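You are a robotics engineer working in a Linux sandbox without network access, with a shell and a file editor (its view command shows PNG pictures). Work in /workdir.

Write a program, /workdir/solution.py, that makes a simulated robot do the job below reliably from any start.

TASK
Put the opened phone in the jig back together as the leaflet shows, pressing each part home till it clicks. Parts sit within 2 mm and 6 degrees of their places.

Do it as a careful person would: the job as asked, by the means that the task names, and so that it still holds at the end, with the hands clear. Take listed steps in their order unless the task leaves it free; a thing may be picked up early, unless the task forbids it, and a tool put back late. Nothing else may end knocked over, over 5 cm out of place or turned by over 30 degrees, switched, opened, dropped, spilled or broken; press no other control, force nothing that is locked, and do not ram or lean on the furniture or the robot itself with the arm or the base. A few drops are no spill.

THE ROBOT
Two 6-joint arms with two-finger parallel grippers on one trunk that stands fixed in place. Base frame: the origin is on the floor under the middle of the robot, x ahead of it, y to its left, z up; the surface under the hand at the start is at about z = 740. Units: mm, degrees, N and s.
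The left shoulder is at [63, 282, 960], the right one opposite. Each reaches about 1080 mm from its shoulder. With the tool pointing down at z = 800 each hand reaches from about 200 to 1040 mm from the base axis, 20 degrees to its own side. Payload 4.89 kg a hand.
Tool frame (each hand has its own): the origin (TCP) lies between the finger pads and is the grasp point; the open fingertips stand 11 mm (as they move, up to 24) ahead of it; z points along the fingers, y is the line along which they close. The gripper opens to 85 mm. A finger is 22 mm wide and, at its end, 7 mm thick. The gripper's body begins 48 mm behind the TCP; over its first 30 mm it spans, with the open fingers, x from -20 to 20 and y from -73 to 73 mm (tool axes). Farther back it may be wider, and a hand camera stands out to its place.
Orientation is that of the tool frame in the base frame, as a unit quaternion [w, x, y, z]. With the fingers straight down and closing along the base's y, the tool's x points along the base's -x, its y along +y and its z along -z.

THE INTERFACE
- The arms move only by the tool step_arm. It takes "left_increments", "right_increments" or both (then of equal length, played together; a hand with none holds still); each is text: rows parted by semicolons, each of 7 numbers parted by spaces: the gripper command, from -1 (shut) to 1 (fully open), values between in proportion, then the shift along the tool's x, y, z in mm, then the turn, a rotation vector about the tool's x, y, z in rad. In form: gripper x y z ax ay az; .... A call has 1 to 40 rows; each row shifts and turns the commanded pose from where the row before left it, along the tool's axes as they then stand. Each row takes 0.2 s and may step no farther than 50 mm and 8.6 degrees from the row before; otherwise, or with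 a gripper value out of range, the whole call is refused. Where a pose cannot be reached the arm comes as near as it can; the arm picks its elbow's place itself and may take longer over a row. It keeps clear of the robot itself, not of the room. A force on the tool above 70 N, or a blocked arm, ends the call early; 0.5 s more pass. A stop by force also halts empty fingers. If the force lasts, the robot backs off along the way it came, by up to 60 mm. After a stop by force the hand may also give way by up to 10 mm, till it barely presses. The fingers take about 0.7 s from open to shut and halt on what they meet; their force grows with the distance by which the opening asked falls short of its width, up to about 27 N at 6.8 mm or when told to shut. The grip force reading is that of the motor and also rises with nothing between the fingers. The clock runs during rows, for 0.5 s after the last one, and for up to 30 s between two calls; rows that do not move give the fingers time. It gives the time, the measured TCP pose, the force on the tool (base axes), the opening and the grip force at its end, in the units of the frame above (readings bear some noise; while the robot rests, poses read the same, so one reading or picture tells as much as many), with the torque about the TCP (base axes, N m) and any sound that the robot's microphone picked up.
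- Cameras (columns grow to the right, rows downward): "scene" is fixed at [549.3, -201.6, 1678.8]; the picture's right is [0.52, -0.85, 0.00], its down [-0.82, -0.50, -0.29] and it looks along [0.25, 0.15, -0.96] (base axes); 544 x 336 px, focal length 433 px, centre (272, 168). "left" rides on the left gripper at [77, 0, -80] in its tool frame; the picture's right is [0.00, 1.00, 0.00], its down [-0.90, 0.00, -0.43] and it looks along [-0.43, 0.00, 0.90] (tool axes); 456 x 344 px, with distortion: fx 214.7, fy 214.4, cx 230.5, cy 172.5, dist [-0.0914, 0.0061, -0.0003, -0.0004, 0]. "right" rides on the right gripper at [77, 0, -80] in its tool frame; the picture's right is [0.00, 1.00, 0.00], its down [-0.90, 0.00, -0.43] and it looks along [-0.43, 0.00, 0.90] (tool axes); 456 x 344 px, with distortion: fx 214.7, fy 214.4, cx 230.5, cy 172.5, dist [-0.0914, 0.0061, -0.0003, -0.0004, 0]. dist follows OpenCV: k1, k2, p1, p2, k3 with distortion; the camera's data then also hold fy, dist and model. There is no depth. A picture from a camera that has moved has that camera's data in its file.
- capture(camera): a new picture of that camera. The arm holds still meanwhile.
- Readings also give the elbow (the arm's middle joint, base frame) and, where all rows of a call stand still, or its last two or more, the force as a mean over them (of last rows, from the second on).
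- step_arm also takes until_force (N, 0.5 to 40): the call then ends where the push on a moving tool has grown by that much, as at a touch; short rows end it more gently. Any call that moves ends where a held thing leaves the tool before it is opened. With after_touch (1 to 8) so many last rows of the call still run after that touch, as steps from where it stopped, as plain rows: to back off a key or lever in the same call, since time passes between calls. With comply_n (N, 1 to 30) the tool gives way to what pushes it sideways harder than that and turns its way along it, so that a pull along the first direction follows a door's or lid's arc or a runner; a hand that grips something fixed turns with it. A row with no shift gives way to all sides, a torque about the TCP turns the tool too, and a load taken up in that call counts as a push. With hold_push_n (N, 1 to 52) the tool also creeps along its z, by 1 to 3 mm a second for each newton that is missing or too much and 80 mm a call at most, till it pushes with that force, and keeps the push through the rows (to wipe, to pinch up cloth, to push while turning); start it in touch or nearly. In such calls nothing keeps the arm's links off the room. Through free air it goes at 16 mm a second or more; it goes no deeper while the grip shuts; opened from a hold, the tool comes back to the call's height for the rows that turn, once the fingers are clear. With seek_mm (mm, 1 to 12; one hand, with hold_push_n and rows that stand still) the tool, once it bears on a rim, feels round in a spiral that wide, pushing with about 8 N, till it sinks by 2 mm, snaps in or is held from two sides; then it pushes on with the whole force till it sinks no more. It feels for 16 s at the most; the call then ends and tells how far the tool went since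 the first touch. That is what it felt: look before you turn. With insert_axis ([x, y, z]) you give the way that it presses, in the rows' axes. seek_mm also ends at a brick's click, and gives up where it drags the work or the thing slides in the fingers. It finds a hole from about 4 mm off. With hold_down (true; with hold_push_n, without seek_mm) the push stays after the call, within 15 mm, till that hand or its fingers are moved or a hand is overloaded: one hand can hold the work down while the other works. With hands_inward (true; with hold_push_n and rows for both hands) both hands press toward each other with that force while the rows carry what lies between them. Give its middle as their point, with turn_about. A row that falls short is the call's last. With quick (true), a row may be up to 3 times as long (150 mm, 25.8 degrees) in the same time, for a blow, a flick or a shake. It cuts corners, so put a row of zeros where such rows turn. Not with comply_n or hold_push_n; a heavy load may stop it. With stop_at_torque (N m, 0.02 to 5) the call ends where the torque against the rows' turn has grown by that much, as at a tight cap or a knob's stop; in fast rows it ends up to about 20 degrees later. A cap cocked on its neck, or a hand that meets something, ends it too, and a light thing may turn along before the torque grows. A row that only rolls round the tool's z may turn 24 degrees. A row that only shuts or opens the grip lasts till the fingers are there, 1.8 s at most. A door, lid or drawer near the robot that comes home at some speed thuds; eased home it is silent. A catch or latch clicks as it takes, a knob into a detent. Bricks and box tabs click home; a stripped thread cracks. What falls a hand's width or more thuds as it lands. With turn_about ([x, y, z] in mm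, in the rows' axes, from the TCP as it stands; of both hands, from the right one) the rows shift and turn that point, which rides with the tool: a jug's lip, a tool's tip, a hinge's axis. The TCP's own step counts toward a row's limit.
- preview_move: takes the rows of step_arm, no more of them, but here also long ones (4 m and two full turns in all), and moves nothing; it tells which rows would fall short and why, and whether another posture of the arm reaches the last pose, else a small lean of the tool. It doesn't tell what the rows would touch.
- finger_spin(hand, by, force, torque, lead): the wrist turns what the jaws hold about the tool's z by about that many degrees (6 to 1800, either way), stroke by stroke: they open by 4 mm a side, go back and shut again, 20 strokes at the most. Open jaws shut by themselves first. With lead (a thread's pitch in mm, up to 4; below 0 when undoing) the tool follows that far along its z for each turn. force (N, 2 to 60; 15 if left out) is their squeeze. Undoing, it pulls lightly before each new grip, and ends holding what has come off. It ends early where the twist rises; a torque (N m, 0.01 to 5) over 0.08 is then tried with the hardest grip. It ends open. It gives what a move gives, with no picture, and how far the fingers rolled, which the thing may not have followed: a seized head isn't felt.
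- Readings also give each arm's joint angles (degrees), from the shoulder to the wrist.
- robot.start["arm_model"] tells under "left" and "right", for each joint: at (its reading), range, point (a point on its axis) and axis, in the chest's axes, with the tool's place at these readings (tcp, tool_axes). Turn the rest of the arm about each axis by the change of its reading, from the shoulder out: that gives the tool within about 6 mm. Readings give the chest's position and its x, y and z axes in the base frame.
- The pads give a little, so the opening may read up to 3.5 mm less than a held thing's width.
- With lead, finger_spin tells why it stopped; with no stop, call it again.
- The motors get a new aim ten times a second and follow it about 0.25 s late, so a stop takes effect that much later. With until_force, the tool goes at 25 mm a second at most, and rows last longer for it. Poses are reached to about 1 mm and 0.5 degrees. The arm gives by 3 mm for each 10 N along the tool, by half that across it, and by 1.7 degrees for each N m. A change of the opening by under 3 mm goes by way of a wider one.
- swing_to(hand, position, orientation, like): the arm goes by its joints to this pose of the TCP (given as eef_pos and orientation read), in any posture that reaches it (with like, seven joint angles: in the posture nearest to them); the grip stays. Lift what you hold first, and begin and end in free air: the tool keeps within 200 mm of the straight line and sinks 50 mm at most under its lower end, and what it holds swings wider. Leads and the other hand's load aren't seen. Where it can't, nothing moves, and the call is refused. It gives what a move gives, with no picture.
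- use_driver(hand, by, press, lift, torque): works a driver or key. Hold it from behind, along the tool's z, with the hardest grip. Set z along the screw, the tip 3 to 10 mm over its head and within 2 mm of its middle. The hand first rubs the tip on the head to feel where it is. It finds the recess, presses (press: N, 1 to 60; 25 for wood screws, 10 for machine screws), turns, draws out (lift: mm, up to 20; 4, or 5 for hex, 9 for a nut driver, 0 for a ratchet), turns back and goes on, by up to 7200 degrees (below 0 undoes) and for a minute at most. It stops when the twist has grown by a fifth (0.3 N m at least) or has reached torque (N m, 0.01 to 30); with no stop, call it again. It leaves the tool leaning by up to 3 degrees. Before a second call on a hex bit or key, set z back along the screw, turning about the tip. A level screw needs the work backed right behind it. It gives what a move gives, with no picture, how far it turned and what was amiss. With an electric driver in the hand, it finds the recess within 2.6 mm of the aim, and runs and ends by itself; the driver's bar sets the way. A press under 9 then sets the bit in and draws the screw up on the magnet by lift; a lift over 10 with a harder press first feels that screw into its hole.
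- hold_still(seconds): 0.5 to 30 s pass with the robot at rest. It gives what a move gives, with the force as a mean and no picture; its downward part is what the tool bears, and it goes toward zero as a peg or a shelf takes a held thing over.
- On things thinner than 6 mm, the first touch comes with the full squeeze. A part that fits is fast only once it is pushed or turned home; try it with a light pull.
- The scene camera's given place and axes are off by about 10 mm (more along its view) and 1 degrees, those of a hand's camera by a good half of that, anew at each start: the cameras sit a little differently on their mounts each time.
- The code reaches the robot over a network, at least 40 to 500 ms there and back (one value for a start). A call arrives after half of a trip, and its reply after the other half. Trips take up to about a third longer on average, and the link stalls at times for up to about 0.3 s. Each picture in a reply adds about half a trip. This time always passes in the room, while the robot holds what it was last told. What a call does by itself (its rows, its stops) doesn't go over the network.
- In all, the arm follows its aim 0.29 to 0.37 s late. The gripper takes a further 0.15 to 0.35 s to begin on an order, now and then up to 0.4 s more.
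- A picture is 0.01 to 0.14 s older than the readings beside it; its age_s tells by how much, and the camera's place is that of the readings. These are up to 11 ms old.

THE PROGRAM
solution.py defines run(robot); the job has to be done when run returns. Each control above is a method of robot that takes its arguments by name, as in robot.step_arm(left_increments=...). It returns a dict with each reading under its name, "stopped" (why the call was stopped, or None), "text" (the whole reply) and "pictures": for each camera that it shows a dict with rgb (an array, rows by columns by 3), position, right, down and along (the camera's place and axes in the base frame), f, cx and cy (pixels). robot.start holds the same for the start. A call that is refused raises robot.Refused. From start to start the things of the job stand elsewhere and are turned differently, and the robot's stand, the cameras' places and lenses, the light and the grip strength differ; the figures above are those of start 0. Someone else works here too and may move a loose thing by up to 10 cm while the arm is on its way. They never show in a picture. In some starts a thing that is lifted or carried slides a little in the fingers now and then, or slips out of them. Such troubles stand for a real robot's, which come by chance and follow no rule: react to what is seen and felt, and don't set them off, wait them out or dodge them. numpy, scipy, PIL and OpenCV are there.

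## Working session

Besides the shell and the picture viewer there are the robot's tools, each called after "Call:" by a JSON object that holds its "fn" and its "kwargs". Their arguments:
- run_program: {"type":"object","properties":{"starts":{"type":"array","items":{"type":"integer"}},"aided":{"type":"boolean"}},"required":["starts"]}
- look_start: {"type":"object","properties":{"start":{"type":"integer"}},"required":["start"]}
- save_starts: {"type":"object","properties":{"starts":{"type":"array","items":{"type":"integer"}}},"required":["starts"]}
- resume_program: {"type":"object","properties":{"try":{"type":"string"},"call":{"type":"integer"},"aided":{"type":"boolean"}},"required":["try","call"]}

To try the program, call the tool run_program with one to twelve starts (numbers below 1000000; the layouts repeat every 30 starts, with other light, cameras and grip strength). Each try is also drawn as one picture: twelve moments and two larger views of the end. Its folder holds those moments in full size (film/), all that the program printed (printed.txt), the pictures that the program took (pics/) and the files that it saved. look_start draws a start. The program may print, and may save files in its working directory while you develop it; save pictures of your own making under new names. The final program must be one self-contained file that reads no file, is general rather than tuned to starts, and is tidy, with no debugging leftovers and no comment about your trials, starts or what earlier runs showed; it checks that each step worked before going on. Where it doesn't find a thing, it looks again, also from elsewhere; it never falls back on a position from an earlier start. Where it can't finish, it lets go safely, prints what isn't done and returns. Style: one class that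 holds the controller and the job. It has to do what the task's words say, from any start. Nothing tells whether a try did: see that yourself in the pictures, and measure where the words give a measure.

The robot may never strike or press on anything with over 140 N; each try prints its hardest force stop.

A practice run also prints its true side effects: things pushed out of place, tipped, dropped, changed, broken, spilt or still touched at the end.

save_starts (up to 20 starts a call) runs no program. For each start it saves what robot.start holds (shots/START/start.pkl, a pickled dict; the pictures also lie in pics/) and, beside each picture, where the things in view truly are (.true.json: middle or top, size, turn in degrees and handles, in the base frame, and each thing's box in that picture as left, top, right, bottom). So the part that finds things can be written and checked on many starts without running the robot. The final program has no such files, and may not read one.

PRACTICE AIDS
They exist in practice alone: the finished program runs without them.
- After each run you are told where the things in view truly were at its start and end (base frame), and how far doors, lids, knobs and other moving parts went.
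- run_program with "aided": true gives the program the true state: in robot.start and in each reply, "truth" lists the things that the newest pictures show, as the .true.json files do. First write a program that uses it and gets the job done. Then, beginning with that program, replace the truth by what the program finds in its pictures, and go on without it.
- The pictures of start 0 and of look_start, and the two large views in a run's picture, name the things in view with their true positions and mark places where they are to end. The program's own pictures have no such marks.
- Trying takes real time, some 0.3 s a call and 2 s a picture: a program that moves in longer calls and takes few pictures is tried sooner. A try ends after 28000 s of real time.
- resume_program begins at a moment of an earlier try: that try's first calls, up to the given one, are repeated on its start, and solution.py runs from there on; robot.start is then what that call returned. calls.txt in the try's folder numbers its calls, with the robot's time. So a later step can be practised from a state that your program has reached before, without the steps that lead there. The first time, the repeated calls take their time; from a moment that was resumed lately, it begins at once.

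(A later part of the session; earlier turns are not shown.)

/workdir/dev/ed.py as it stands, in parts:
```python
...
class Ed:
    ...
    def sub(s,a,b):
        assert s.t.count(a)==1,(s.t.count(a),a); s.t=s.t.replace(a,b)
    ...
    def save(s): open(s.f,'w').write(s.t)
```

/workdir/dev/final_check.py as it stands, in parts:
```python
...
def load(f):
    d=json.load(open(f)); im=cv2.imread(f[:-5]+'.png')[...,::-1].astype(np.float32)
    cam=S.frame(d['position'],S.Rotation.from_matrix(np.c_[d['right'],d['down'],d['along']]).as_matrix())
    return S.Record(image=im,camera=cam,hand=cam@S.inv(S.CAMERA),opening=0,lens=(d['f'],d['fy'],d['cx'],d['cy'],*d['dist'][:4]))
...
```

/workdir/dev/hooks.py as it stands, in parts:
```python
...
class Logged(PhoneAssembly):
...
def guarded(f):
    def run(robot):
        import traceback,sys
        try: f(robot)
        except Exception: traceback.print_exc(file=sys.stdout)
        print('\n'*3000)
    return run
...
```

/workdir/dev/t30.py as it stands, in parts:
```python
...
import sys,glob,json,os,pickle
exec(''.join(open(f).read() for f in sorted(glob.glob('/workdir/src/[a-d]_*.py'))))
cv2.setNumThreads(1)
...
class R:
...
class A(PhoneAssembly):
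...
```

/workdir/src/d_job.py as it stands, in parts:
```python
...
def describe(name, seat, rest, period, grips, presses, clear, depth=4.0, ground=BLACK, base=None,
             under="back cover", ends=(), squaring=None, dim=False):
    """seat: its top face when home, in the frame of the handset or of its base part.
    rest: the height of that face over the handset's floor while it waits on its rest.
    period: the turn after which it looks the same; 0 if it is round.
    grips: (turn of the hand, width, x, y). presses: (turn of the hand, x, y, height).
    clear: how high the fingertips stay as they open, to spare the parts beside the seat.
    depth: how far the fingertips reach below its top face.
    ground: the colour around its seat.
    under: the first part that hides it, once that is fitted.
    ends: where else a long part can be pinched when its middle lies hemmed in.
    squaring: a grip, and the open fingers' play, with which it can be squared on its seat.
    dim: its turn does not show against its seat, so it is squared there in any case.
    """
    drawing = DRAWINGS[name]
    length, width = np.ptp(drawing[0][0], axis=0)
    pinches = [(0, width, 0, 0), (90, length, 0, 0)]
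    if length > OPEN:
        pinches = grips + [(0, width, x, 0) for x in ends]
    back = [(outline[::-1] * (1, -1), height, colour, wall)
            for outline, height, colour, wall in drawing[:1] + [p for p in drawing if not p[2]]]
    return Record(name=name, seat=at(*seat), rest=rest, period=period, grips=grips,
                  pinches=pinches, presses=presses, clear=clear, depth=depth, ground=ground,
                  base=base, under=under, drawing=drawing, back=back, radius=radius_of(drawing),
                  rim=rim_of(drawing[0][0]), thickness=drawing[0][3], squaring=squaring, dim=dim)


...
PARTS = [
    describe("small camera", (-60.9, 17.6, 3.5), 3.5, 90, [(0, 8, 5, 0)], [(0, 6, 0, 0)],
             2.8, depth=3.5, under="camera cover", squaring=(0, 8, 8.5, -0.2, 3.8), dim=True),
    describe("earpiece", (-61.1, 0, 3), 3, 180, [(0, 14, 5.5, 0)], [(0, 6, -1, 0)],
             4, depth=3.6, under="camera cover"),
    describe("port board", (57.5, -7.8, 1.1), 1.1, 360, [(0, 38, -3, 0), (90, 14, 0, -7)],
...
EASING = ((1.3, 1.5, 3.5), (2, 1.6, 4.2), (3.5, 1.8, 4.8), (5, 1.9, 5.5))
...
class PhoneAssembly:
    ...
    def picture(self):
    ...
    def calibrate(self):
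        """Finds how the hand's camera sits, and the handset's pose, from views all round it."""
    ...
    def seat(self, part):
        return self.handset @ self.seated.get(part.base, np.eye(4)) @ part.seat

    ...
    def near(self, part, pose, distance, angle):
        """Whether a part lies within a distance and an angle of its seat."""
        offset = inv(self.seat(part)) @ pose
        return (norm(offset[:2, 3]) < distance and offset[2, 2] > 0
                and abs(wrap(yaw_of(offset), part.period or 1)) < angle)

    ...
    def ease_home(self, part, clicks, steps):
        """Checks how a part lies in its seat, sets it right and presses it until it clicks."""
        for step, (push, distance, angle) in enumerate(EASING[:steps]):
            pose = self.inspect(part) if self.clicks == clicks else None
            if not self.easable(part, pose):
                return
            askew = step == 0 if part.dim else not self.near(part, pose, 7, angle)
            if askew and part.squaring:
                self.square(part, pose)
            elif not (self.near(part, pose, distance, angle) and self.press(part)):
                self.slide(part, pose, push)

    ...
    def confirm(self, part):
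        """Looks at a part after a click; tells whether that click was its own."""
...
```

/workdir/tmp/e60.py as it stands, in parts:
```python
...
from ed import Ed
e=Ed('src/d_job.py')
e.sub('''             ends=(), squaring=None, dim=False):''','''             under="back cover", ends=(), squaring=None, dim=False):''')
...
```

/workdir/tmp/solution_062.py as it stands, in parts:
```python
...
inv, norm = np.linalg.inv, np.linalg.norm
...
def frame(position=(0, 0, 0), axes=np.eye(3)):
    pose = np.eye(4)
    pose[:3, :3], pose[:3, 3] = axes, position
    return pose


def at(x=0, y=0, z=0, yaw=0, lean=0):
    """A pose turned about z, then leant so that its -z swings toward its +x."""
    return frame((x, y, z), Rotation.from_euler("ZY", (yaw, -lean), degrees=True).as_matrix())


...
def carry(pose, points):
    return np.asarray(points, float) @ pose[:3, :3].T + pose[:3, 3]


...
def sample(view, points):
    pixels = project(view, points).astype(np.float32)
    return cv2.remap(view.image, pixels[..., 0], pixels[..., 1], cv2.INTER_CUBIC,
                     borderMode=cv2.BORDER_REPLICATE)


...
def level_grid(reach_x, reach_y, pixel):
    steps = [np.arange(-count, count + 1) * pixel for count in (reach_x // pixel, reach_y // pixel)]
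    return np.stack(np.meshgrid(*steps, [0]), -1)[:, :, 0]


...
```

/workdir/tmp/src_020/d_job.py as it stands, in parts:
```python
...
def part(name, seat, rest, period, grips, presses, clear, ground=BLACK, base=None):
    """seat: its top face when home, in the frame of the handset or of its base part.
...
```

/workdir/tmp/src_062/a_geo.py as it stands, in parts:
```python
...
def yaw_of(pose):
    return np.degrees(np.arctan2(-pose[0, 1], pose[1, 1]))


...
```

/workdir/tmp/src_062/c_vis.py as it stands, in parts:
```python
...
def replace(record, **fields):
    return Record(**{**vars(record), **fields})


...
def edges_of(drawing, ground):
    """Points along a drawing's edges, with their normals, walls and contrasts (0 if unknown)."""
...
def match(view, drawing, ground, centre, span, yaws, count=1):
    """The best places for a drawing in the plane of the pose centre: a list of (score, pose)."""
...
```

Call:
{"fn": "resume_program", "kwargs": {"try": "063_start799318", "call": 92, "aided": true}}

```text
start 799318: the program ran to its end; ended at 164 s after 1 calls; force stops 0; side effects: none; picture: runs/064_start799318/film.png
truly, at the start (base frame, mm): earpiece middle [651.0, 145.0, 755.0], turned -26.0 degrees; green port board middle [899.0, -196.0, 755.0], turned -33.0 degrees; blue main board middle [549.0, 88.0, 754.0], turned 64.0 degrees; large shield can middle [598.0, 27.0, 753.0], turned -26.0 degrees; small shield can middle [623.0, 83.0, 753.0], turned -26.0 degrees; large camera middle [623.0, 228.0, 755.0], turned -26.0 degrees; sim card middle [945.0, -128.0, 753.0], turned -33.0 degrees; grey camera cover middle [588.0, 172.0, 752.0], turned -26.0 degrees; black loudspeaker middle [849.0, -164.0, 753.0], turned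 -33.0 degrees; orange-tipped battery middle [829.0, -250.0, 756.0], turned 147.0 degrees; teal back cover middle [814.0, 73.0, 758.0], turned -50.0 degrees; blue parts rest middle [599.0, 129.0, 746.0], turned -26.0 degrees; blue parts rest middle [875.0, -178.0, 746.0], turned -33.0 degrees; open handset middle [742.0, -50.0, 754.0], turned -45.0 degrees; charger board middle [967.0, -313.0, 757.0], turned -45.0 degrees; level display middle [996.0, -362.0, 756.0], turned -45.0 degrees
truly, at the end (base frame, mm): earpiece middle [651.0, 145.0, 755.0], turned -26.0 degrees; small camera middle [712.0, 6.0, 755.0], turned 37.0 degrees; coin motor middle [893.0, -95.0, 755.0], turned -33.0 degrees; green port board middle [899.0, -196.0, 755.0], turned -33.0 degrees; blue main board middle [549.0, 88.0, 754.0], turned 64.0 degrees; large shield can middle [598.0, 27.0, 753.0], turned -26.0 degrees; small shield can middle [623.0, 83.0, 753.0], turned -26.0 degrees; large camera middle [623.0, 228.0, 755.0], turned -26.0 degrees; sim card middle [945.0, -128.0, 753.0], turned -33.0 degrees; grey camera cover middle [588.0, 172.0, 752.0], turned -26.0 degrees; black loudspeaker middle [849.0, -164.0, 753.0], turned -33.0 degrees; orange-tipped battery middle [829.0, -250.0, 756.0], turned 147.0 degrees; teal back cover middle [814.0, 73.0, 758.0], turned -50.0 degrees; blue parts rest middle [814.0, 73.0, 749.0], turned -50.0 degrees; open handset middle [742.0, -49.0, 754.0], turned -45.0 degrees; blue parts rest middle [599.0, 129.0, 746.0], turned -26.0 degrees
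earpiece [651.0, 145.0, 755.0] -26.0 0
small camera [712.0, 6.0, 755.0] 37.0 0
open handset [742.0, -49.0, 754.0] -45.0 0
```

View /workdir/tmp/ex063_a.png

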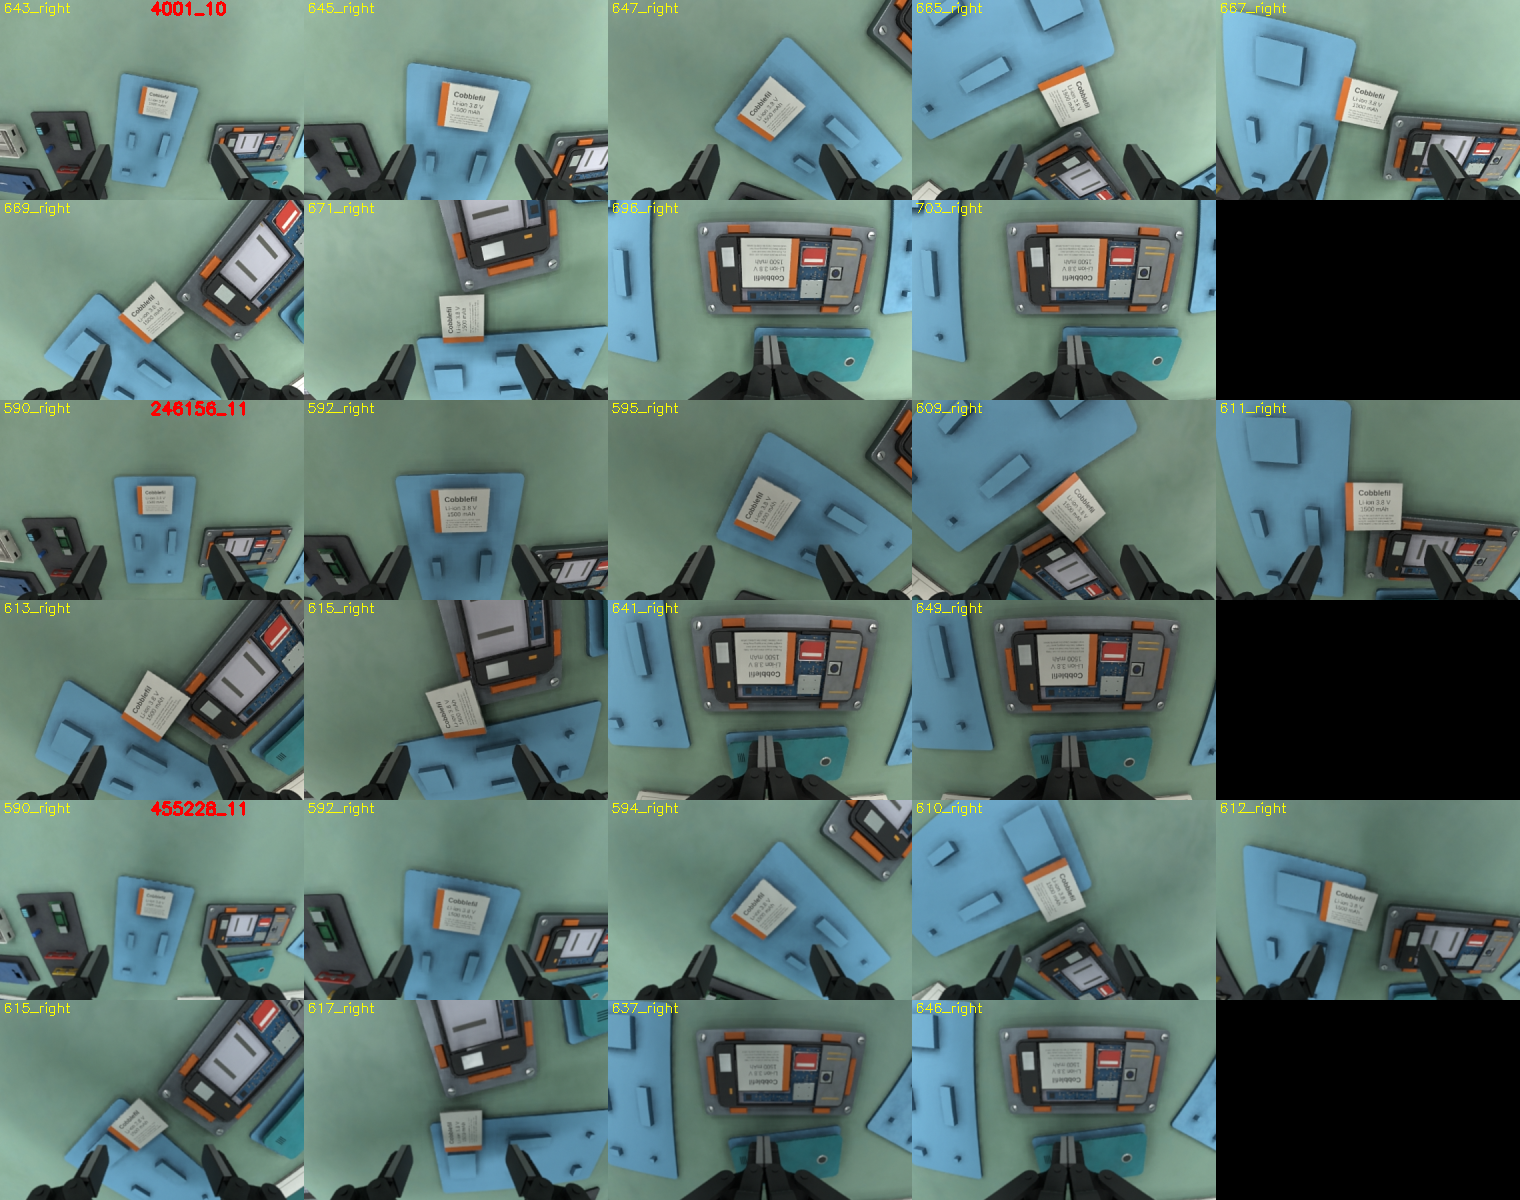

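```bash
cd /workdir && sed -n 60,93p runs/063_start799318/calls.txt | tr '\n' ';'; python3 - <<'EOF'
import sys,json; sys.path.insert(0,'/workdir/tmp')
import numpy as np, cv2
import solution_062 as S
H=S.at(742.4,-49.8,752.6,-45)
tiles=[]
for n in('085','104','115'):
    f=f'runs/063_start799318/pics/{n}_right.json'; d=json.load(open(f)); im=cv2.imread(f[:-5]+'.png').astype(np.float32)
    cam=S.frame(d['position'],S.Rotation.from_matrix(np.c_[d['right'],d['down'],d['along']]).as_matrix())
    v=S.Record(image=im,camera=cam,hand=cam@S.inv(S.CAMERA),opening=0,lens=(d['f'],d['fy'],d['cx'],d['cy'],*d['dist'][:4]))
    g=S.carry(H@S.at(-58,15,3),S.level_grid(20,20,1/12))[::-1]
    tiles.append((S.sample(v,np.ascontiguousarray(g))*3.2).clip(0,255).astype(np.uint8))
cv2.imwrite('tmp/sc799318.png',np.hstack(tiles))
EOF
python3 dev/t30.py 063 2>&1 | tail -1; cat src/b_draw.py | sed -n 1,45p; grep -l "== small camera" runs/04[3-9]*/printed.txt | wc -l; for f in $(grep -l "squared" runs/04[3-7]*/printed.txt); do echo $f $(sed -n '/== small camera/,/== earpiece/p' $f | grep -E "inspected" | sed 's/.*true//; s/tilt.*//' | tr '\n' ' '); done | cut -c1-200
```

```text
60 107.3 s step_arm;61 108.4 s step_arm;62 110.3 s step_arm;63 111.5 s step_arm;64 113.8 s step_arm;65 115.1 s step_arm;66 118.7 s step_arm;67 118.8 s capture;68 122.0 s step_arm;69 123.2 s step_arm;70 124.3 s step_arm;71 125.5 s step_arm;72 128.2 s step_arm;73 129.3 s step_arm;74 130.5 s step_arm;75 131.6 s step_arm;76 132.8 s step_arm;77 133.9 s step_arm;78 136.2 s step_arm;79 138.1 s step_arm;80 140.2 s step_arm;81 141.6 s step_arm;82 145.1 s step_arm;83 145.3 s capture;84 148.7 s step_arm;85 149.6 s step_arm;86 150.8 s step_arm;87 155.7 s step_arm;88 158.2 s step_arm;89 159.4 s step_arm;90 160.3 s step_arm;91 163.8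 s step_arm;92 164.0 s capture;93 166.7 s step_arm;063_start12032 063_start133115 063_start246156 063_start27063 063_start371197 063_start4001 063_start455228 063_start562259 063_start58084 063_start688287 063_start799318 063_start911339 # ---------------------------------------------------------------- what the things look like

# A drawing lists patches, later ones on top: outline, height, colour (None for an opening) and
# the height of the wall under its edge (None where the edge is not one to measure).
TRAY, MAT, JIG = (88, 130, 162), (112, 145, 122), (98, 102, 110)
BLACK, DARK, STEEL, GOLD = (30, 32, 33), (44, 47, 47), (150, 160, 157), (188, 165, 105)
BOARD, PLATE, ORANGE = (50, 78, 102), (150, 150, 162), (172, 95, 45)

HANDSET = [(box(*clamp), 0, ORANGE, 3) for clamp in (
    (-58, -37.8, 33, 42), (37.8, 58, 33, 42), (-58, -37.8, -42, -33), (37.8, 58, -42, -33),
    (-77.9, -69, -20, 20), (69, 77.9, -20, 20))] + [
    (box(-70.5, 70.5, -34.5, 34.5, (9, 9, 9, 9)), 2.8, BLACK, None),
    (box(-53, 46.2, -29, 29), 0, PLATE, None),
    (box(-39, -18.2, -7.05, 11.5), 0, (115, 92, 52), 0),
    (box(2.55, 6.55, -23.3, 4.6), 0, (78, 82, 78), 0),
    (box(28.55, 32.55, -23.3, 4.6), 0, (78, 82, 78), 0)]


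def can(x, y):
    holes = [(disc(i * x / 2, j * y / 2, 0.55), 0, DARK, 0) for i in (-1, 1) for j in (-1, 1)]
    return [(box(-x, x, -y, y), 0, STEEL, 2.4)] + holes


DRAWINGS = {
    "small camera": [(box(-4, 4, -4, 4), 0, (35, 37, 39), 3.5),
                     (disc(0, 0, 1.7), 0.4, (60, 63, 80), 0)],
    "earpiece": [(box(-3, 3, -7, 7), 0, STEEL, 3), (box(-1.5, 1.5, -5, 5), 0, BLACK, 0)],
    "port board": [(box(-7, 7, -19, 19), 0, (64, 98, 56), 1.1),
                   (disc(0, -10, 3.5), 0.2, (160, 135, 65), 0),
                   (box(2, 7, 5.5, 12.5), 2.2, STEEL, None)],
    "coin motor": [(disc(0, 0, 5), 0, (135, 115, 62), 3), (disc(0, 0, 2.5), 0.2, BLACK, 0)],
    "main board": [
        (np.array([(47.5, 28), (-47.5, 28), (-47.5, -28), (-3.3, -28), (-3.3, 17.6),
                   (47.5, 17.6)]), 0, BOARD, 1.1),
        (box(-26.4, -8.2, 8.8, 23), 1.3, (170, 178, 178), 1.3),
        (box(-25.3, -9.3, 9.9, 21.9), 1.3, DARK, 0),
        (box(-44.1, -34.9, -21.8, -14.6), 1.3, (170, 178, 178), 1.3),
        (box(-43, -36, -20.7, -15.7), 1.3, DARK, 0),
        (box(-29.5, -4.3, -24.5, -6.3), 1.4, STEEL, 1.4),
        (box(-28.4, -5.4, -23.4, -7.4), 1.2, DARK, 0),
        (box(-42.4, -36.4, -2, 2), 0.1, GOLD, 0),
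        (box(38.8, 44.4, 20, 25.6), 0.9, DARK, 1)] + [
        (box(x - 1.3, x + 1.3, y - 0.7, y + 0.7), 0.5, GOLD, 0)
        for x in (-22.2, -17.7, -13.2) for y in (-17.4, -13.4)],
    "small can": can(6.5, 5.5),
18
runs/046_start112/printed.txt
```

View /workdir/tmp/sc799318.png

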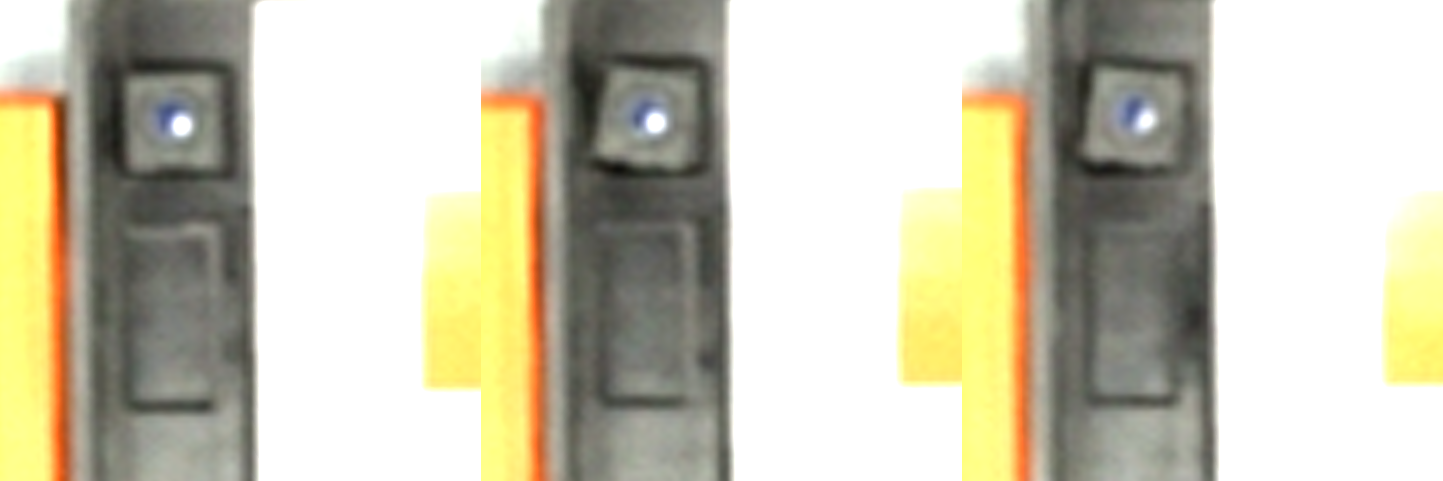

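```bash
cd /workdir && cp tmp/solution_062.py solution.py && sed -n 1,200p src/c_vis.py
```

```text
# ---------------------------------------------------------------- measuring in pictures

OPPONENTS = np.float32([[0.58, 0.58, 0.58], [1.4, 0, -1.4], [0.8, -1.6, 0.8]])
TILTS = [at(yaw=way) @ at(lean=angle) @ at(yaw=-way)
         for angle, count in ((0, 1), (13, 6), (26, 12), (40, 12))
         for way in range(0, 360, 360 // count)]


def replace(record, **fields):
    return Record(**{**vars(record), **fields})


def log_colour(rgb):
    return np.log(np.asarray(rgb, np.float32) + 12)


def fingertip(opening):
    """How far the fingertips stand beyond the TCP."""
    return np.sqrt(57.15 ** 2 - (opening / 2 - 5.5) ** 2) - 32.9


def project(view, points):
    q = carry(inv(view.camera), points)
    fx, fy, cx, cy, k1, k2, p1, p2 = view.lens
    x, y = np.moveaxis(q[..., :2] / np.maximum(q[..., 2:], 1), -1, 0)
    r = x * x + y * y
    radial = 1 + k1 * r + k2 * r * r
    return np.stack([cx + fx * (x * radial + 2 * p1 * x * y + p2 * (r + 2 * x * x)),
                     cy + fy * (y * radial + 2 * p2 * x * y + p1 * (r + 2 * y * y))], -1)


def in_sight(view, points, margin=1.0):
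    """Which points lie in the picture and are not hidden by the hand's own fingers."""
    u, v = np.moveaxis(project(view, points), -1, 0)
    eye = carry(inv(view.hand), view.camera[:3, 3])
    ray = carry(inv(view.hand), points) - eye
    to_tips = (-fingertip(view.opening) - margin - eye[2]) / np.minimum(ray[..., 2], -1)
    to_far_side = (11 + margin - eye[0]) / np.maximum(ray[..., 0], 1)
    last = eye + np.minimum(np.minimum(to_tips, to_far_side), 1)[..., None] * ray
    hidden = (last[..., 0] > -11 - margin) & (abs(last[..., 1]) > view.opening / 2 - margin)
    height, width = view.image.shape[:2]
    return (u > 3) & (u < width - 4) & (v > 3) & (v < height - 45) & ~hidden


def sample(view, points):
    pixels = project(view, points).astype(np.float32)
    return cv2.remap(view.image, pixels[..., 0], pixels[..., 1], cv2.INTER_CUBIC,
                     borderMode=cv2.BORDER_REPLICATE)


def edges_of(drawing, ground):
    """Points along a drawing's edges, with their normals, walls and contrasts (0 if unknown)."""
    outlines = [patch[0].astype(np.float32) for patch in drawing]
    ground = ground or (np.nan,) * 3
    colours = [log_colour(patch[2] or ground) for patch in drawing] + [log_colour(ground)]

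    def patch_at(point):
        for index in reversed(range(len(outlines))):
            if cv2.pointPolygonTest(outlines[index], tuple(map(float, point)), False) > 0:
                return index
        return -1

    rows = []
    for index, (outline, height, _, wall) in enumerate(drawing):
        for a, b in zip(outline, np.roll(outline, -1, 0)) if wall is not None else ():
            length = norm(b - a)
            along = (b - a) / length
            normal = np.array([along[1], -along[0]])
            count = int(np.clip(length - 1, 1, 24))
            weight = min(1, length / count)
            for offset in (np.arange(count) - (count - 1) / 2) * (length - 1) / count:
                point = (a + b) / 2 + offset * along
                outside = patch_at(point + 0.2 * normal)
                contrast = colours[index] - colours[outside]
                if patch_at(point - 0.2 * normal) == index > outside and not norm(contrast) < 0.15:
                    rows.append([*point, height, *normal, 0, *contrast, wall, weight])
    rows = np.nan_to_num(rows)
    return Record(points=rows[:, :3], normals=rows[:, 3:6], contrast=rows[:, 6:9],
                  wall=rows[:, 9], weight=rows[:, 10])


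def trace(view, edges, pose, reach):
    """Seeks each edge point along its normal: the offsets, and how they vary with the pose."""
    ray = carry(inv(pose), view.camera[:3, 3]) - edges.points
    slant = (ray * edges.normals).sum(1) / ray[:, 2]
    grain = np.maximum(norm(ray, axis=1) / 130, 1)
    steps = np.outer(grain, np.arange(-reach - 0.3, reach + 0.31, 0.1))
    across = edges.points[:, None] + steps[..., None] * edges.normals[:, None]
    along = np.cross(edges.normals, (0, 0, 1))[:, None]
    profile = sum(sample(view, carry(pose, across + side * along)) for side in (-0.3, 0, 0.3)) / 3
    profile = profile / (profile.mean(1, keepdims=True) + 12)
    slope = -gaussian_filter1d(profile, 2.5, axis=1, order=1, mode="nearest")[:, 3:-3]
    seen, wanted = slope @ OPPONENTS.T, edges.contrast @ OPPONENTS.T
    likeness = (((seen * wanted[:, None]).sum(-1) + 1e-9)
                / (norm(seen, axis=2) * norm(wanted, axis=1)[:, None] + 1e-9))
    slope = norm(slope, axis=2) * np.clip(2 * likeness, 0, 1)
    peak, each = slope.argmax(1), np.arange(len(slope))
    inner = np.clip(peak, 1, slope.shape[1] - 2)
    a, b, c = (slope[each, inner + i] for i in (-1, 0, 1))
    offset = steps[each, inner + 3] + 0.05 * grain * (a - c) / np.minimum(a + c - 2 * b, -1e-9)
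    usable = in_sight(view, carry(pose, edges.points)) & (slant * edges.wall < 0.3)
    found = usable & (peak == inner) & (b > 0.004 + 0.012 * norm(edges.contrast, axis=1))
    pull = edges.normals - np.outer(slant, (0, 0, 1))
    return Record(offset=offset / grain, usable=usable, found=found, weight=edges.weight,
                  rates=np.c_[pull, np.cross(edges.points, pull)] / grain[:, None])


def fit(views, edges, guess, slack, reaches=(2, 1.3, 0.8, 0.8)):
    """Moves a drawing onto the edges in the views. Slack tells how far off the guess may be.

    Returns the pose and the share of the edges in sight that agree with it.
    """
    stiffness = 1 / np.r_[slack[:3], np.radians(slack[3:])] ** 2
    pose = guess
    for reach in reaches:
        traces = [trace(view, edges, pose, reach) for view in views]
        offset, usable, found, rates, weight = (
            np.concatenate([getattr(one, key) for one in traces])
            for key in ("offset", "usable", "found", "rates", "weight"))
        step, drift = np.zeros(6), difference(guess, pose)
        for scale in np.geomspace(reach, 0.25, 8):
            trust = found * weight / (1 + ((offset - rates @ step) / scale) ** 2) / 0.4 ** 2
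            step = np.linalg.solve(rates.T @ (rates * trust[:, None]) + np.diag(stiffness),
                                   rates.T @ (offset * trust) - stiffness * drift)
        pose = pose @ nudge(step)
    agree = found & (abs(offset - rates @ step) < 0.45)
    return pose, weight[agree].sum() / max(weight[usable].sum(), 0.2 * weight.sum() / len(views))


def radius_of(drawing):
    return max(norm(patch[0], axis=1).max() for patch in drawing)


def slopes(rgb, softness):
    """Smoothed gradients of brightness and hue, in x and in y."""
    image = cv2.GaussianBlur(log_colour(np.maximum(rgb, 0)) @ OPPONENTS.T, (0, 0), softness)
    both = [cv2.Sobel(image, cv2.CV_32F, i, 1 - i, scale=1 / 8) for i in (1, 0)]
    return np.dstack(both).transpose(2, 0, 1).copy()


def render(drawing, ground, yaw, pixel):
    """The drawing from above, with its origin in the middle pixel."""
    fine = 5
    outlines = [patch[0] @ at(yaw=yaw)[:2, :2].T / pixel for patch in drawing]
    half = np.ceil(abs(np.vstack(outlines)).max(0) + 3).astype(int)
    image = np.full((*(fine * (2 * half[::-1] + 1)), 3), ground, np.uint8)
    for outline, patch in zip(outlines, drawing):
        corners = np.round(((outline + half) * fine + fine // 2) * 16).astype(np.int32)
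        cv2.fillPoly(image, [corners], patch[2] or ground, shift=4)
    return cv2.resize(image, tuple(map(int, 2 * half + 1)), interpolation=cv2.INTER_AREA)


def match(view, drawing, ground, centre, span, yaws, count=1):
    """The best places for a drawing in the plane of the pose centre: a list of (score, pose)."""
    radius = radius_of(drawing)
    grain = norm(view.camera[:3, 3] - centre[:3, 3]) / view.lens[0]
    pixel = np.clip(radius / 20, grain, 2 * grain)
    steps = np.arange(-(span + radius) // pixel - 8, (span + radius) // pixel + 9) * pixel
    grid = carry(centre, np.stack([*np.meshgrid(steps, steps), np.zeros((len(steps),) * 2)], -1))
    seen = in_sight(view, grid, 4)
    if seen.sum() < 200:
        return []
    left, top, width, height = cv2.boundingRect(seen.astype(np.uint8))
    window = np.s_[top:top + height, left:left + width]
    grid, seen = grid[window], seen[window]
    found = slopes(sample(view, grid), 0.8)
    found *= seen / (norm(found, axis=0) + 0.06)
    shape = [next_fast_len(int(side + radius / pixel + 6), True) for side in seen.shape]
    found = rfft2(found, shape)
    scores, best_yaw = np.full(seen.shape, -1.0), np.zeros(seen.shape)
    for yaw in yaws:
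        wanted = slopes(render(drawing, ground, yaw, pixel), 0.8)
        size = norm(wanted, axis=0)
        wanted = rfft2(wanted / (size + 0.15), shape)
        score = np.roll(irfft2((found * wanted.conj()).sum(0), shape),
                        np.array(size.shape) // 2, (0, 1))[:height, :width]
        score /= (size / (size + 0.15)).sum()
        best_yaw[score > scores] = yaw
        scores = np.maximum(scores, score)
    scores[norm(grid - centre[:3, 3], axis=-1) > span] = -1
    hits = []
    for _ in range(count):
        spot = np.unravel_index(scores.argmax(), scores.shape)
        hits.append((scores[spot], at(*grid[spot], yaw_of(centre) + best_yaw[spot])))
        scores[norm(grid - grid[spot], axis=-1) < radius] = -1
    return hits


def best(hits):
    return max(hits, key=lambda hit: hit[0])


def level_grid(reach_x, reach_y, pixel):
    steps = [np.arange(-count, count + 1) * pixel for count in (reach_x // pixel, reach_y // pixel)]
    return np.stack(np.meshgrid(*steps, [0]), -1)[:, :, 0]


def ridges(rgb, floor):
    """Edges whatever their sign: complex numbers, turned twice as far as the edge."""
    x, y = np.split(slopes(rgb, 0.8), 2)
```

```bash
cd /workdir && nproc && cat > dev/t40.py <<'EOF'
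"""calibrates offline, and collects the inspection views of the small camera and the earpiece"""
import sys; sys.argv=sys.argv
exec(open('/workdir/dev/t30.py').read().split("def one(d)")[0])
def one(d):
    n=os.path.basename(d); f='/workdir/tmp/sv_'+n+'.pkl'
    a=A(R(d))
    if os.path.exists(f) and n[:3]>='057': a.handset,a.mounts,_=pickle.load(open(f,'rb'))
    else:
        a.handset=at(742.6,-49.8,753,-45); a.robot.i=1; a.calibrate()
    out={'handset':a.handset,'small camera':[],'earpiece':[]}
    a.robot.i=14
    for k in range(14,min(45,len(a.robot.fs))):
        v=a.picture(); v.opening=0
        for p in PARTS[:2]:
            q=carry(inv(a.seat(p)),v.camera[:3,3])
            if abs(q[2]-129)<22 and norm(q[:2])<30 and abs(np.degrees(np.arccos(-v.camera[2,2]))-21.5)<2.5:
                h=carry(inv(a.seat(p)),(v.hand@CAMERA)[:3,3])
                if norm(h[:2])<7:
                    dd=dict(vars(v)); dd['image']=v.image.astype(np.uint8); out[p.name].append(dd)
    pickle.dump(out,open('/workdir/tmp/sc_'+n+'.pkl','wb'))
    return n,len(out['small camera']),len(out['earpiece'])
if __name__=='__main__':
    from multiprocessing import Pool
    ds=sorted(sum((glob.glob(f'/workdir/runs/{r}_*') for r in sys.argv[1:]),[]))
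    with Pool(os.cpu_count() if os.cpu_count()<5 else 4) as p:
        for d in p.imap(one,ds): print(*d,end='; ',flush=True)
EOF
time python3 dev/t40.py 056 057 062 063 048
```

```text
2
048_start114 3 2; 048_start115 2 2; 048_start116 3 2; 048_start117 2 2; 048_start118 3 2; 048_start119 3 2; 048_start120 3 2; 048_start121 3 2; 048_start122 3 2; 048_start123 3 2; 048_start124 3 2; 048_start125 0 0; 056_start125 3 2; 056_start126 3 2; 056_start127 3 2; 056_start128 3 2; 056_start129 3 2; 056_start130 3 2; 056_start131 3 2; 056_start132 3 2; 056_start133 3 2; 056_start134 3 2; 056_start135 3 2; 056_start136 3 2; 057_start137 3 2; 057_start150021 3 2; 057_start222232 3 2; 057_start3018 2 2; 057_start333353 3 2; 057_start41029 3 2; 057_start480024 3 2; 057_start600025 3 2; 057_start720026 3 2; 057_start840027 3 2; 057_start90020 3 2; 057_start960028 3 2; 062_start138 2 2; 062_start139 3 2; 062_start140 3 2; 062_start141 3 2; 062_start142 3 2; 062_start143 3 2; 062_start144 3 2; 062_start145 3 2; 062_start150 3 2; 062_start166 3 2; 062_start170 3 2; 062_start175 3 2; 063_start12032 2 2; 063_start133115 3 2; 063_start246156 3 2; 063_start27063 3 2; 063_start371197 3 2; 063_start4001 3 2; 063_start455228 3 2; 063_start562259 3 2; 063_start58084 3 2; 063_start688287 3 2; 063_start799318 3 2; 063_start911339 3 2; real	1m22.203s
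user	2m40.007s
sys	0m1.139s
```

```bash
cd /workdir && cat > dev/t41.py <<'EOF'
import sys,glob,os,pickle
exec(''.join(open(f).read() for f in sorted(glob.glob('/workdir/src/[a-d]_*.py'))))
np.set_printoptions(suppress=True,precision=1,linewidth=200)
def views(name='small camera',pat='*'):
    for f in sorted(glob.glob(f'/workdir/tmp/sc_{pat}.pkl')):
        d=pickle.load(open(f,'rb')); p={p.name:p for p in PARTS}[name]
        vs=[Record(**{**v,'image':v['image'].astype(np.float32)}) for v in d[name]]
        if vs: yield os.path.basename(f)[3:-4].replace('start',''),p,d['handset']@p.seat,vs
def old(p,seat,v):
    hits=match(v,p.drawing,p.ground,seat,5,range(-15,16,3))
    pose,share=fit([v],edges_of(p.drawing,p.ground),hits[0][1],(2,2,0.01,0.01,0.01,8))
    return pose
def tile(v,pose,seat,txt):
    g=carry(at(*pose[:3,3],yaw_of(seat)),level_grid(7.5,7.5,1/8))[::-1]
    t=sample(v,np.ascontiguousarray(g)); m=np.median(t[35:86,35:86])
    t=((t/m-0.35)*200).clip(0,255).astype(np.uint8)[...,::-1].copy()
    cv2.putText(t,txt,(2,11),0,0.38,(0,255,255),1); return t
if __name__=='__main__':
    cells=[]
    for n,p,seat,vs in views():
        ps=[old(p,seat,v) for v in vs]; rel=[inv(seat)@q for q in ps]
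        ts=[tile(v,q,seat,(n+' ' if k==0 else '')+'%.0f'%yaw_of(r)) for k,(v,q,r) in enumerate(zip(vs,ps,rel))]
        while len(ts)<3: ts.append(ts[0]*0)
        cells.append(np.hstack(ts+[ts[0][:,:8]*0]))
        print(n,*[np.r_[r[:2,3],yaw_of(r)] for r in rel])
    while len(cells)%32: cells.append(cells[0]*0)
    for k in range(2): cv2.imwrite(f'/workdir/tmp/scs_{k}.png',np.vstack([np.hstack(cells[i:i+4]) for i in range(32*k,32*k+32,4)]))
    print('earpiece',[(n,round(yaw_of(inv(seat)@old(p,seat,vs[-1])),1)) for n,p,seat,vs in views('earpiece') if abs(yaw_of(inv(seat)@old(p,seat,vs[-1])))>2])
EOF
python3 dev/t41.py
```

```text
048_114 [ 0.   0.4 -0.7] [0.1 0.3 0.1] [-0.   0.4  0.5]
048_115 [0.2 0.1 0.1] [ 0.  -0.7 -0.4]
048_116 [-0.   0.5 -0.3] [0.3 0.3 0. ] [-0.   0.1  1.2]
048_117 [-0.4  0.2  0.1] [-0.3  0.2 -0.6]
048_118 [0.  0.7 1.1] [ 0.1  0.7 -1.1] [ 0.2  0.4 -0.1]
048_119 [ 0.3 -0.4 -1.7] [ 0.2 -1.1 -3.4] [ 0.  -0.5  2.9]
048_120 [-0.3  0.2 -0.1] [-0.5 -0.7  0.1] [-0.1 -0.2 -2.5]
048_121 [ 0.5 -0.3 -0.6] [ 0.2 -0.3  1. ] [-0.   0.1  0.9]
048_122 [ 0.  -0.7  1.5] [-0.  -0.4  0.7] [ 0.1 -0.4 -0. ]
048_123 [ 0.4 -0.6  1.3] [ 0.3 -0.4  1.1] [-0.1 -0.5  1.1]
048_124 [-0.2  0.2  1.3] [ 0.   0.4 -0.9] [-0.1  0.6  1. ]
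056_125 [0.4 0.  1.2] [0.2 0.6 0.1] [ 0.5  0.7 -0.1]
056_126 [-0.2 -0.  -0.7] [-0.2 -0.7 -1.1] [-0.3 -0.6  0.5]
056_127 [-0.  -0.2  0.4] [ 0.4  0.3 -0.1] [ 0.3  0.1 -0.5]
056_128 [0.8 0.2 0.7] [ 0.5 -0.6  0.4] [0.5 0.2 0.5]
056_129 [0.1 0.3 0.7] [ 0.6  0.6 -1.3] [0.4 0.5 0.3]
056_130 [-0.3  0.5  1.1] [-0.  -0.4  0.8] [-0.3 -0.4 -1.1]
056_131 [-0.1  0.2  0.7] [ 0.  -0.  -0.7] [-0.   0.   0.9]
056_132 [ 0.1  0.4 -1.1] [-0.2  0.3 -0.8] [ 0.1  0.2 -0.8]
056_133 [ 0.2  0.5 -1. ] [ 0.3  0.5 -1.4] [ 0.  -0.3 -0.2]
056_134 [-0.1  0.6  2.1] [-0.3  0.8 -2.3] [-0.2  0.2  0.4]
056_135 [ 0.7 -0.  -2.6] [ 0.6  0.4 -3.5] [ 0.3  0.8 -0.6]
056_136 [0.  0.2 0.4] [-0.2  0.3  1.2] [-0.2  0.2  0.5]
057_137 [0.2 0.5 1.3] [0.1 0.  2.9] [-0.   0.1 -0.8]
057_150021 [-0.2  0.2  1.4] [-0.2  0.1 -1.1] [-0.2  0.2  0.4]
057_222232 [-0.   0.2  2.3] [0.2 0.  1.4] [ 0.1  0.3 -1. ]
057_3018 [0.  0.7 0.3] [0.1 0.3 0.5]
057_333353 [-0.1  0.4  0.4] [-0.1 -0.  -0.7] [-0.1  0.2  1.5]
057_41029 [0.7 0.1 1.2] [ 0.4 -0.4  0.9] [-0.2 -0.3  0.8]
057_480024 [-0.2  0.4  0.4] [0.1 0.1 0.1] [0.  0.3 0.4]
057_600025 [-0.1  0.1  2.7] [-0.3 -0.4  1.2] [-0.4 -0.1  1.3]
057_720026 [0.1 0.2 0.8] [-0.1  0.5 -0.1] [ 0.1 -0.   0.3]
057_840027 [-0.3  0.2  3. ] [-0.3  0.2  0.8] [-0.4 -0.4 -0.2]
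057_90020 [ 0.2  0.4 -0.1] [ 0.  -0.2  1.6] [ 0.  -0.2  0.5]
057_960028 [-0.2 -0.   0.1] [-0.2  0.  -0.4] [-0.1  0.1  0.1]
062_138 [-0.4  0.6  1.2] [ 0.  -0.4  1.2]
062_139 [ 0.1 -0.1 -1. ] [-0.1 -0.3  3.4] [ 0.4  0.1 -1. ]
062_140 [-0.1  0.1 -1.2] [ 0.6 -0.1  1. ] [0.3 0.1 0.4]
062_141 [0.  0.3 1.2] [ 0.2 -0.3  0.9] [0.3 0.1 0.2]
062_142 [-0.5  0.2  0.8] [-0.4  0.  -1.3] [-0.3 -0.1 -0. ]
062_143 [ 0.6  0.5 -1.2] [0.3 0.1 0.3] [-0.   0.8  1.6]
062_144 [ 0.3  0.2 -0.8] [ 0.1  0.3 -1.8] [-0.3  0.2  0.4]
062_145 [ 0.1 -0.  -3.5] [-0.2 -0.2  1.8] [ 0.6 -0.5 -1.1]
062_150 [-0.3  0.3 -0.9] [-0.1  0.5  0. ] [-0.1  0.2  0.1]
062_166 [ 0.3  0.5 -0.4] [ 0.1 -0.1  2.3] [ 0.3 -0.1  1.1]
062_170 [-0.3  0.4 -1.2] [-0.4  0.4 -0.8] [-0.1  0.3  0.2]
062_175 [-0.3  0.5  2.8] [-0.4 -0.1  0.1] [-0.3  0.3  0.4]
063_12032 [0.  0.2 0.7] [ 0.4  0.4 -0.9]
063_133115 [ 0.1 -0.1  0.4] [0.1 0.2 1.3] [-0.3 -0.1 -0. ]
063_246156 [-0.1 -0.   0.9] [-0.1 -0.  -0.2] [ 0.1 -0.4  1.5]
063_27063 [-0.1  0.4 -1.4] [-0.3  0.2  0.6] [-0.6  0.4  0.9]
063_371197 [ 0.1 -0.5  1. ] [ 0.1 -0.4  1.9] [-0.  -0.5  1.5]
063_4001 [ 0.7 -0.1 -0.4] [-0.   0.4 -0.9] [0.4 0.3 0.6]
063_455228 [ 0.3  0.2 -1.6] [ 0.1 -0.6  0.7] [-0.  -0.2  1.1]
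063_562259 [-0.1  0.4  0. ] [-0.1  0.6 -0.6] [0.  0.5 0.8]
063_58084 [ 0.3 -0.4 -0.7] [-0.1  0.1  0.2] [0.3 0.  2.6]
063_688287 [-0.3  0.3  1.6] [0.1 0.4 1.5] [0.  0.2 0.9]
063_799318 [ 0.2 -0.2  1. ] [-0.4  0.2 -9. ] [ 0.1  0.2 -6.4]
063_911339 [-0.1  0.5 -1. ] [-0.3  0.1 -0.1] [-0.2  0.  -0.2]
earpiece [('056_125', np.float64(2.4)), ('056_134', np.float64(-3.7)), ('057_41029', np.float64(-2.8)), ('057_600025', np.float64(-4.0)), ('057_840027', np.float64(2.5)), ('062_141', np.float64(-2.4)), ('063_246156', np.float64(-3.1)), ('063_688287', np.float64(-3.3))]
```

View /workdir/tmp/scs_0.png

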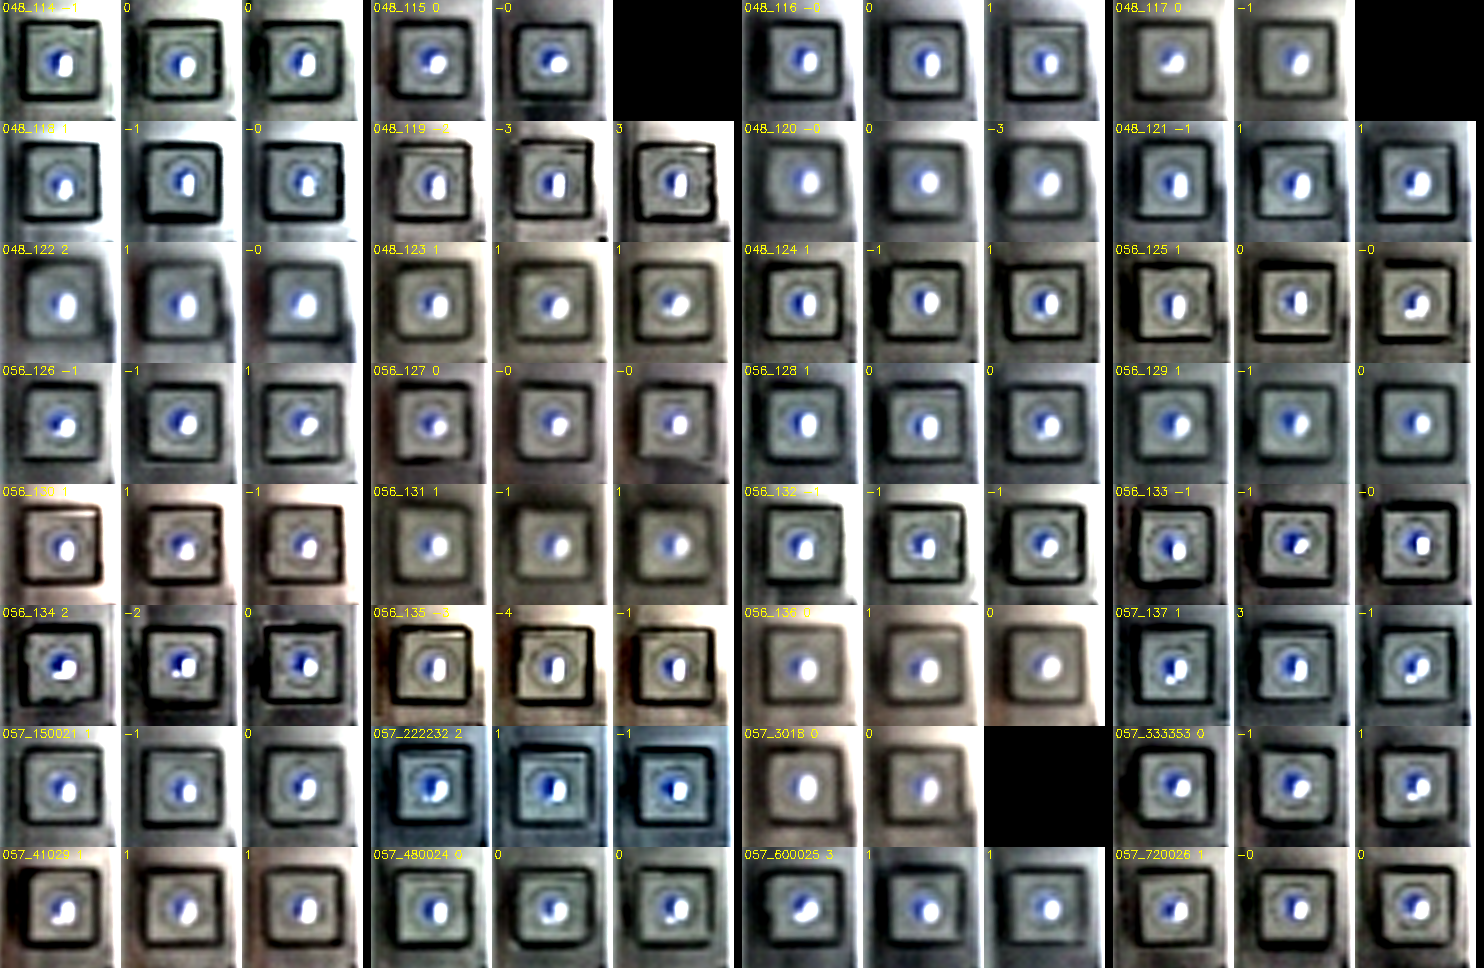

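View /workdir/tmp/scs_1.png

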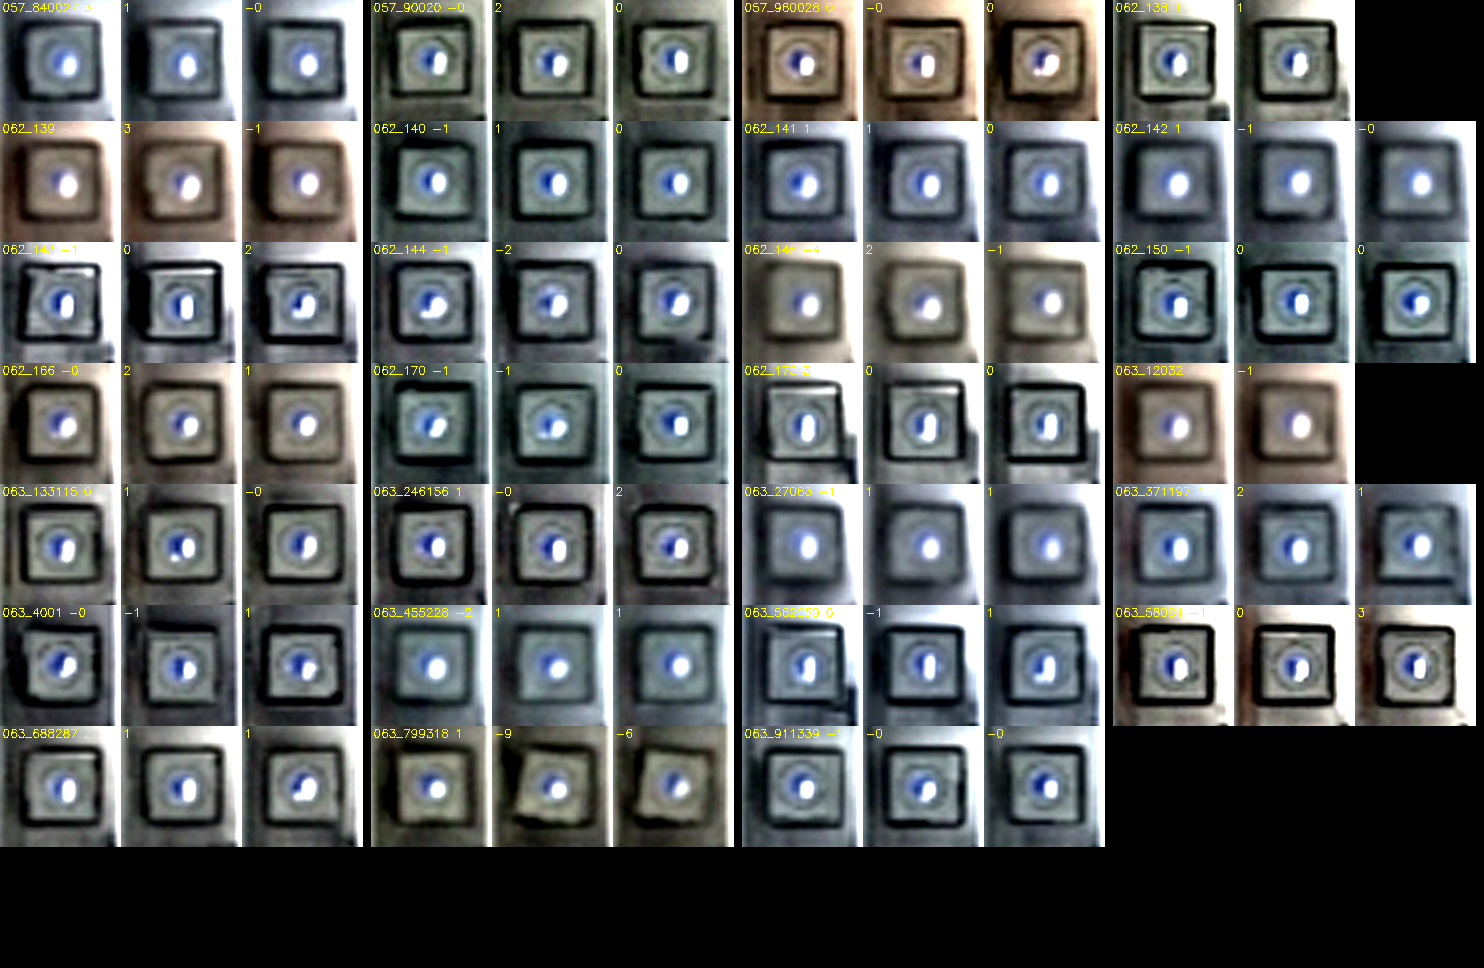

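```bash
cd /workdir && python3 - <<'EOF'
import sys; sys.path.insert(0,'/workdir/dev')
from ed import Ed
e=Ed('src/d_job.py')
e.sub('askew = step == 0 if part.dim else not self.near(part, pose, 7, angle)','askew = (part.dim and step == 0) or not self.near(part, pose, 7, angle)')
e.sub('enumerate(EASING[:steps])','enumerate(EASING[:steps + part.dim])')
e.sub('dim: its turn does not show against its seat, so it is squared there in any case.','dim: its turn may not show against its seat, so it is squared there at least once.')
e.save()
EOF
cat > dev/x25.py <<'EOF'

def go(robot):
    j=Logged(robot); j.handset=at(742.67,-49.71,753,-45); j.calibrate()
    p=replace(PARTS[0],dim=False); j.ease_home(p,0,2); print(j.clicks); j.confirm(p)
run=guarded(go)
EOF
sh dev/build.sh dev/hooks.py dev/x25.py
```

```text
(no output)
```

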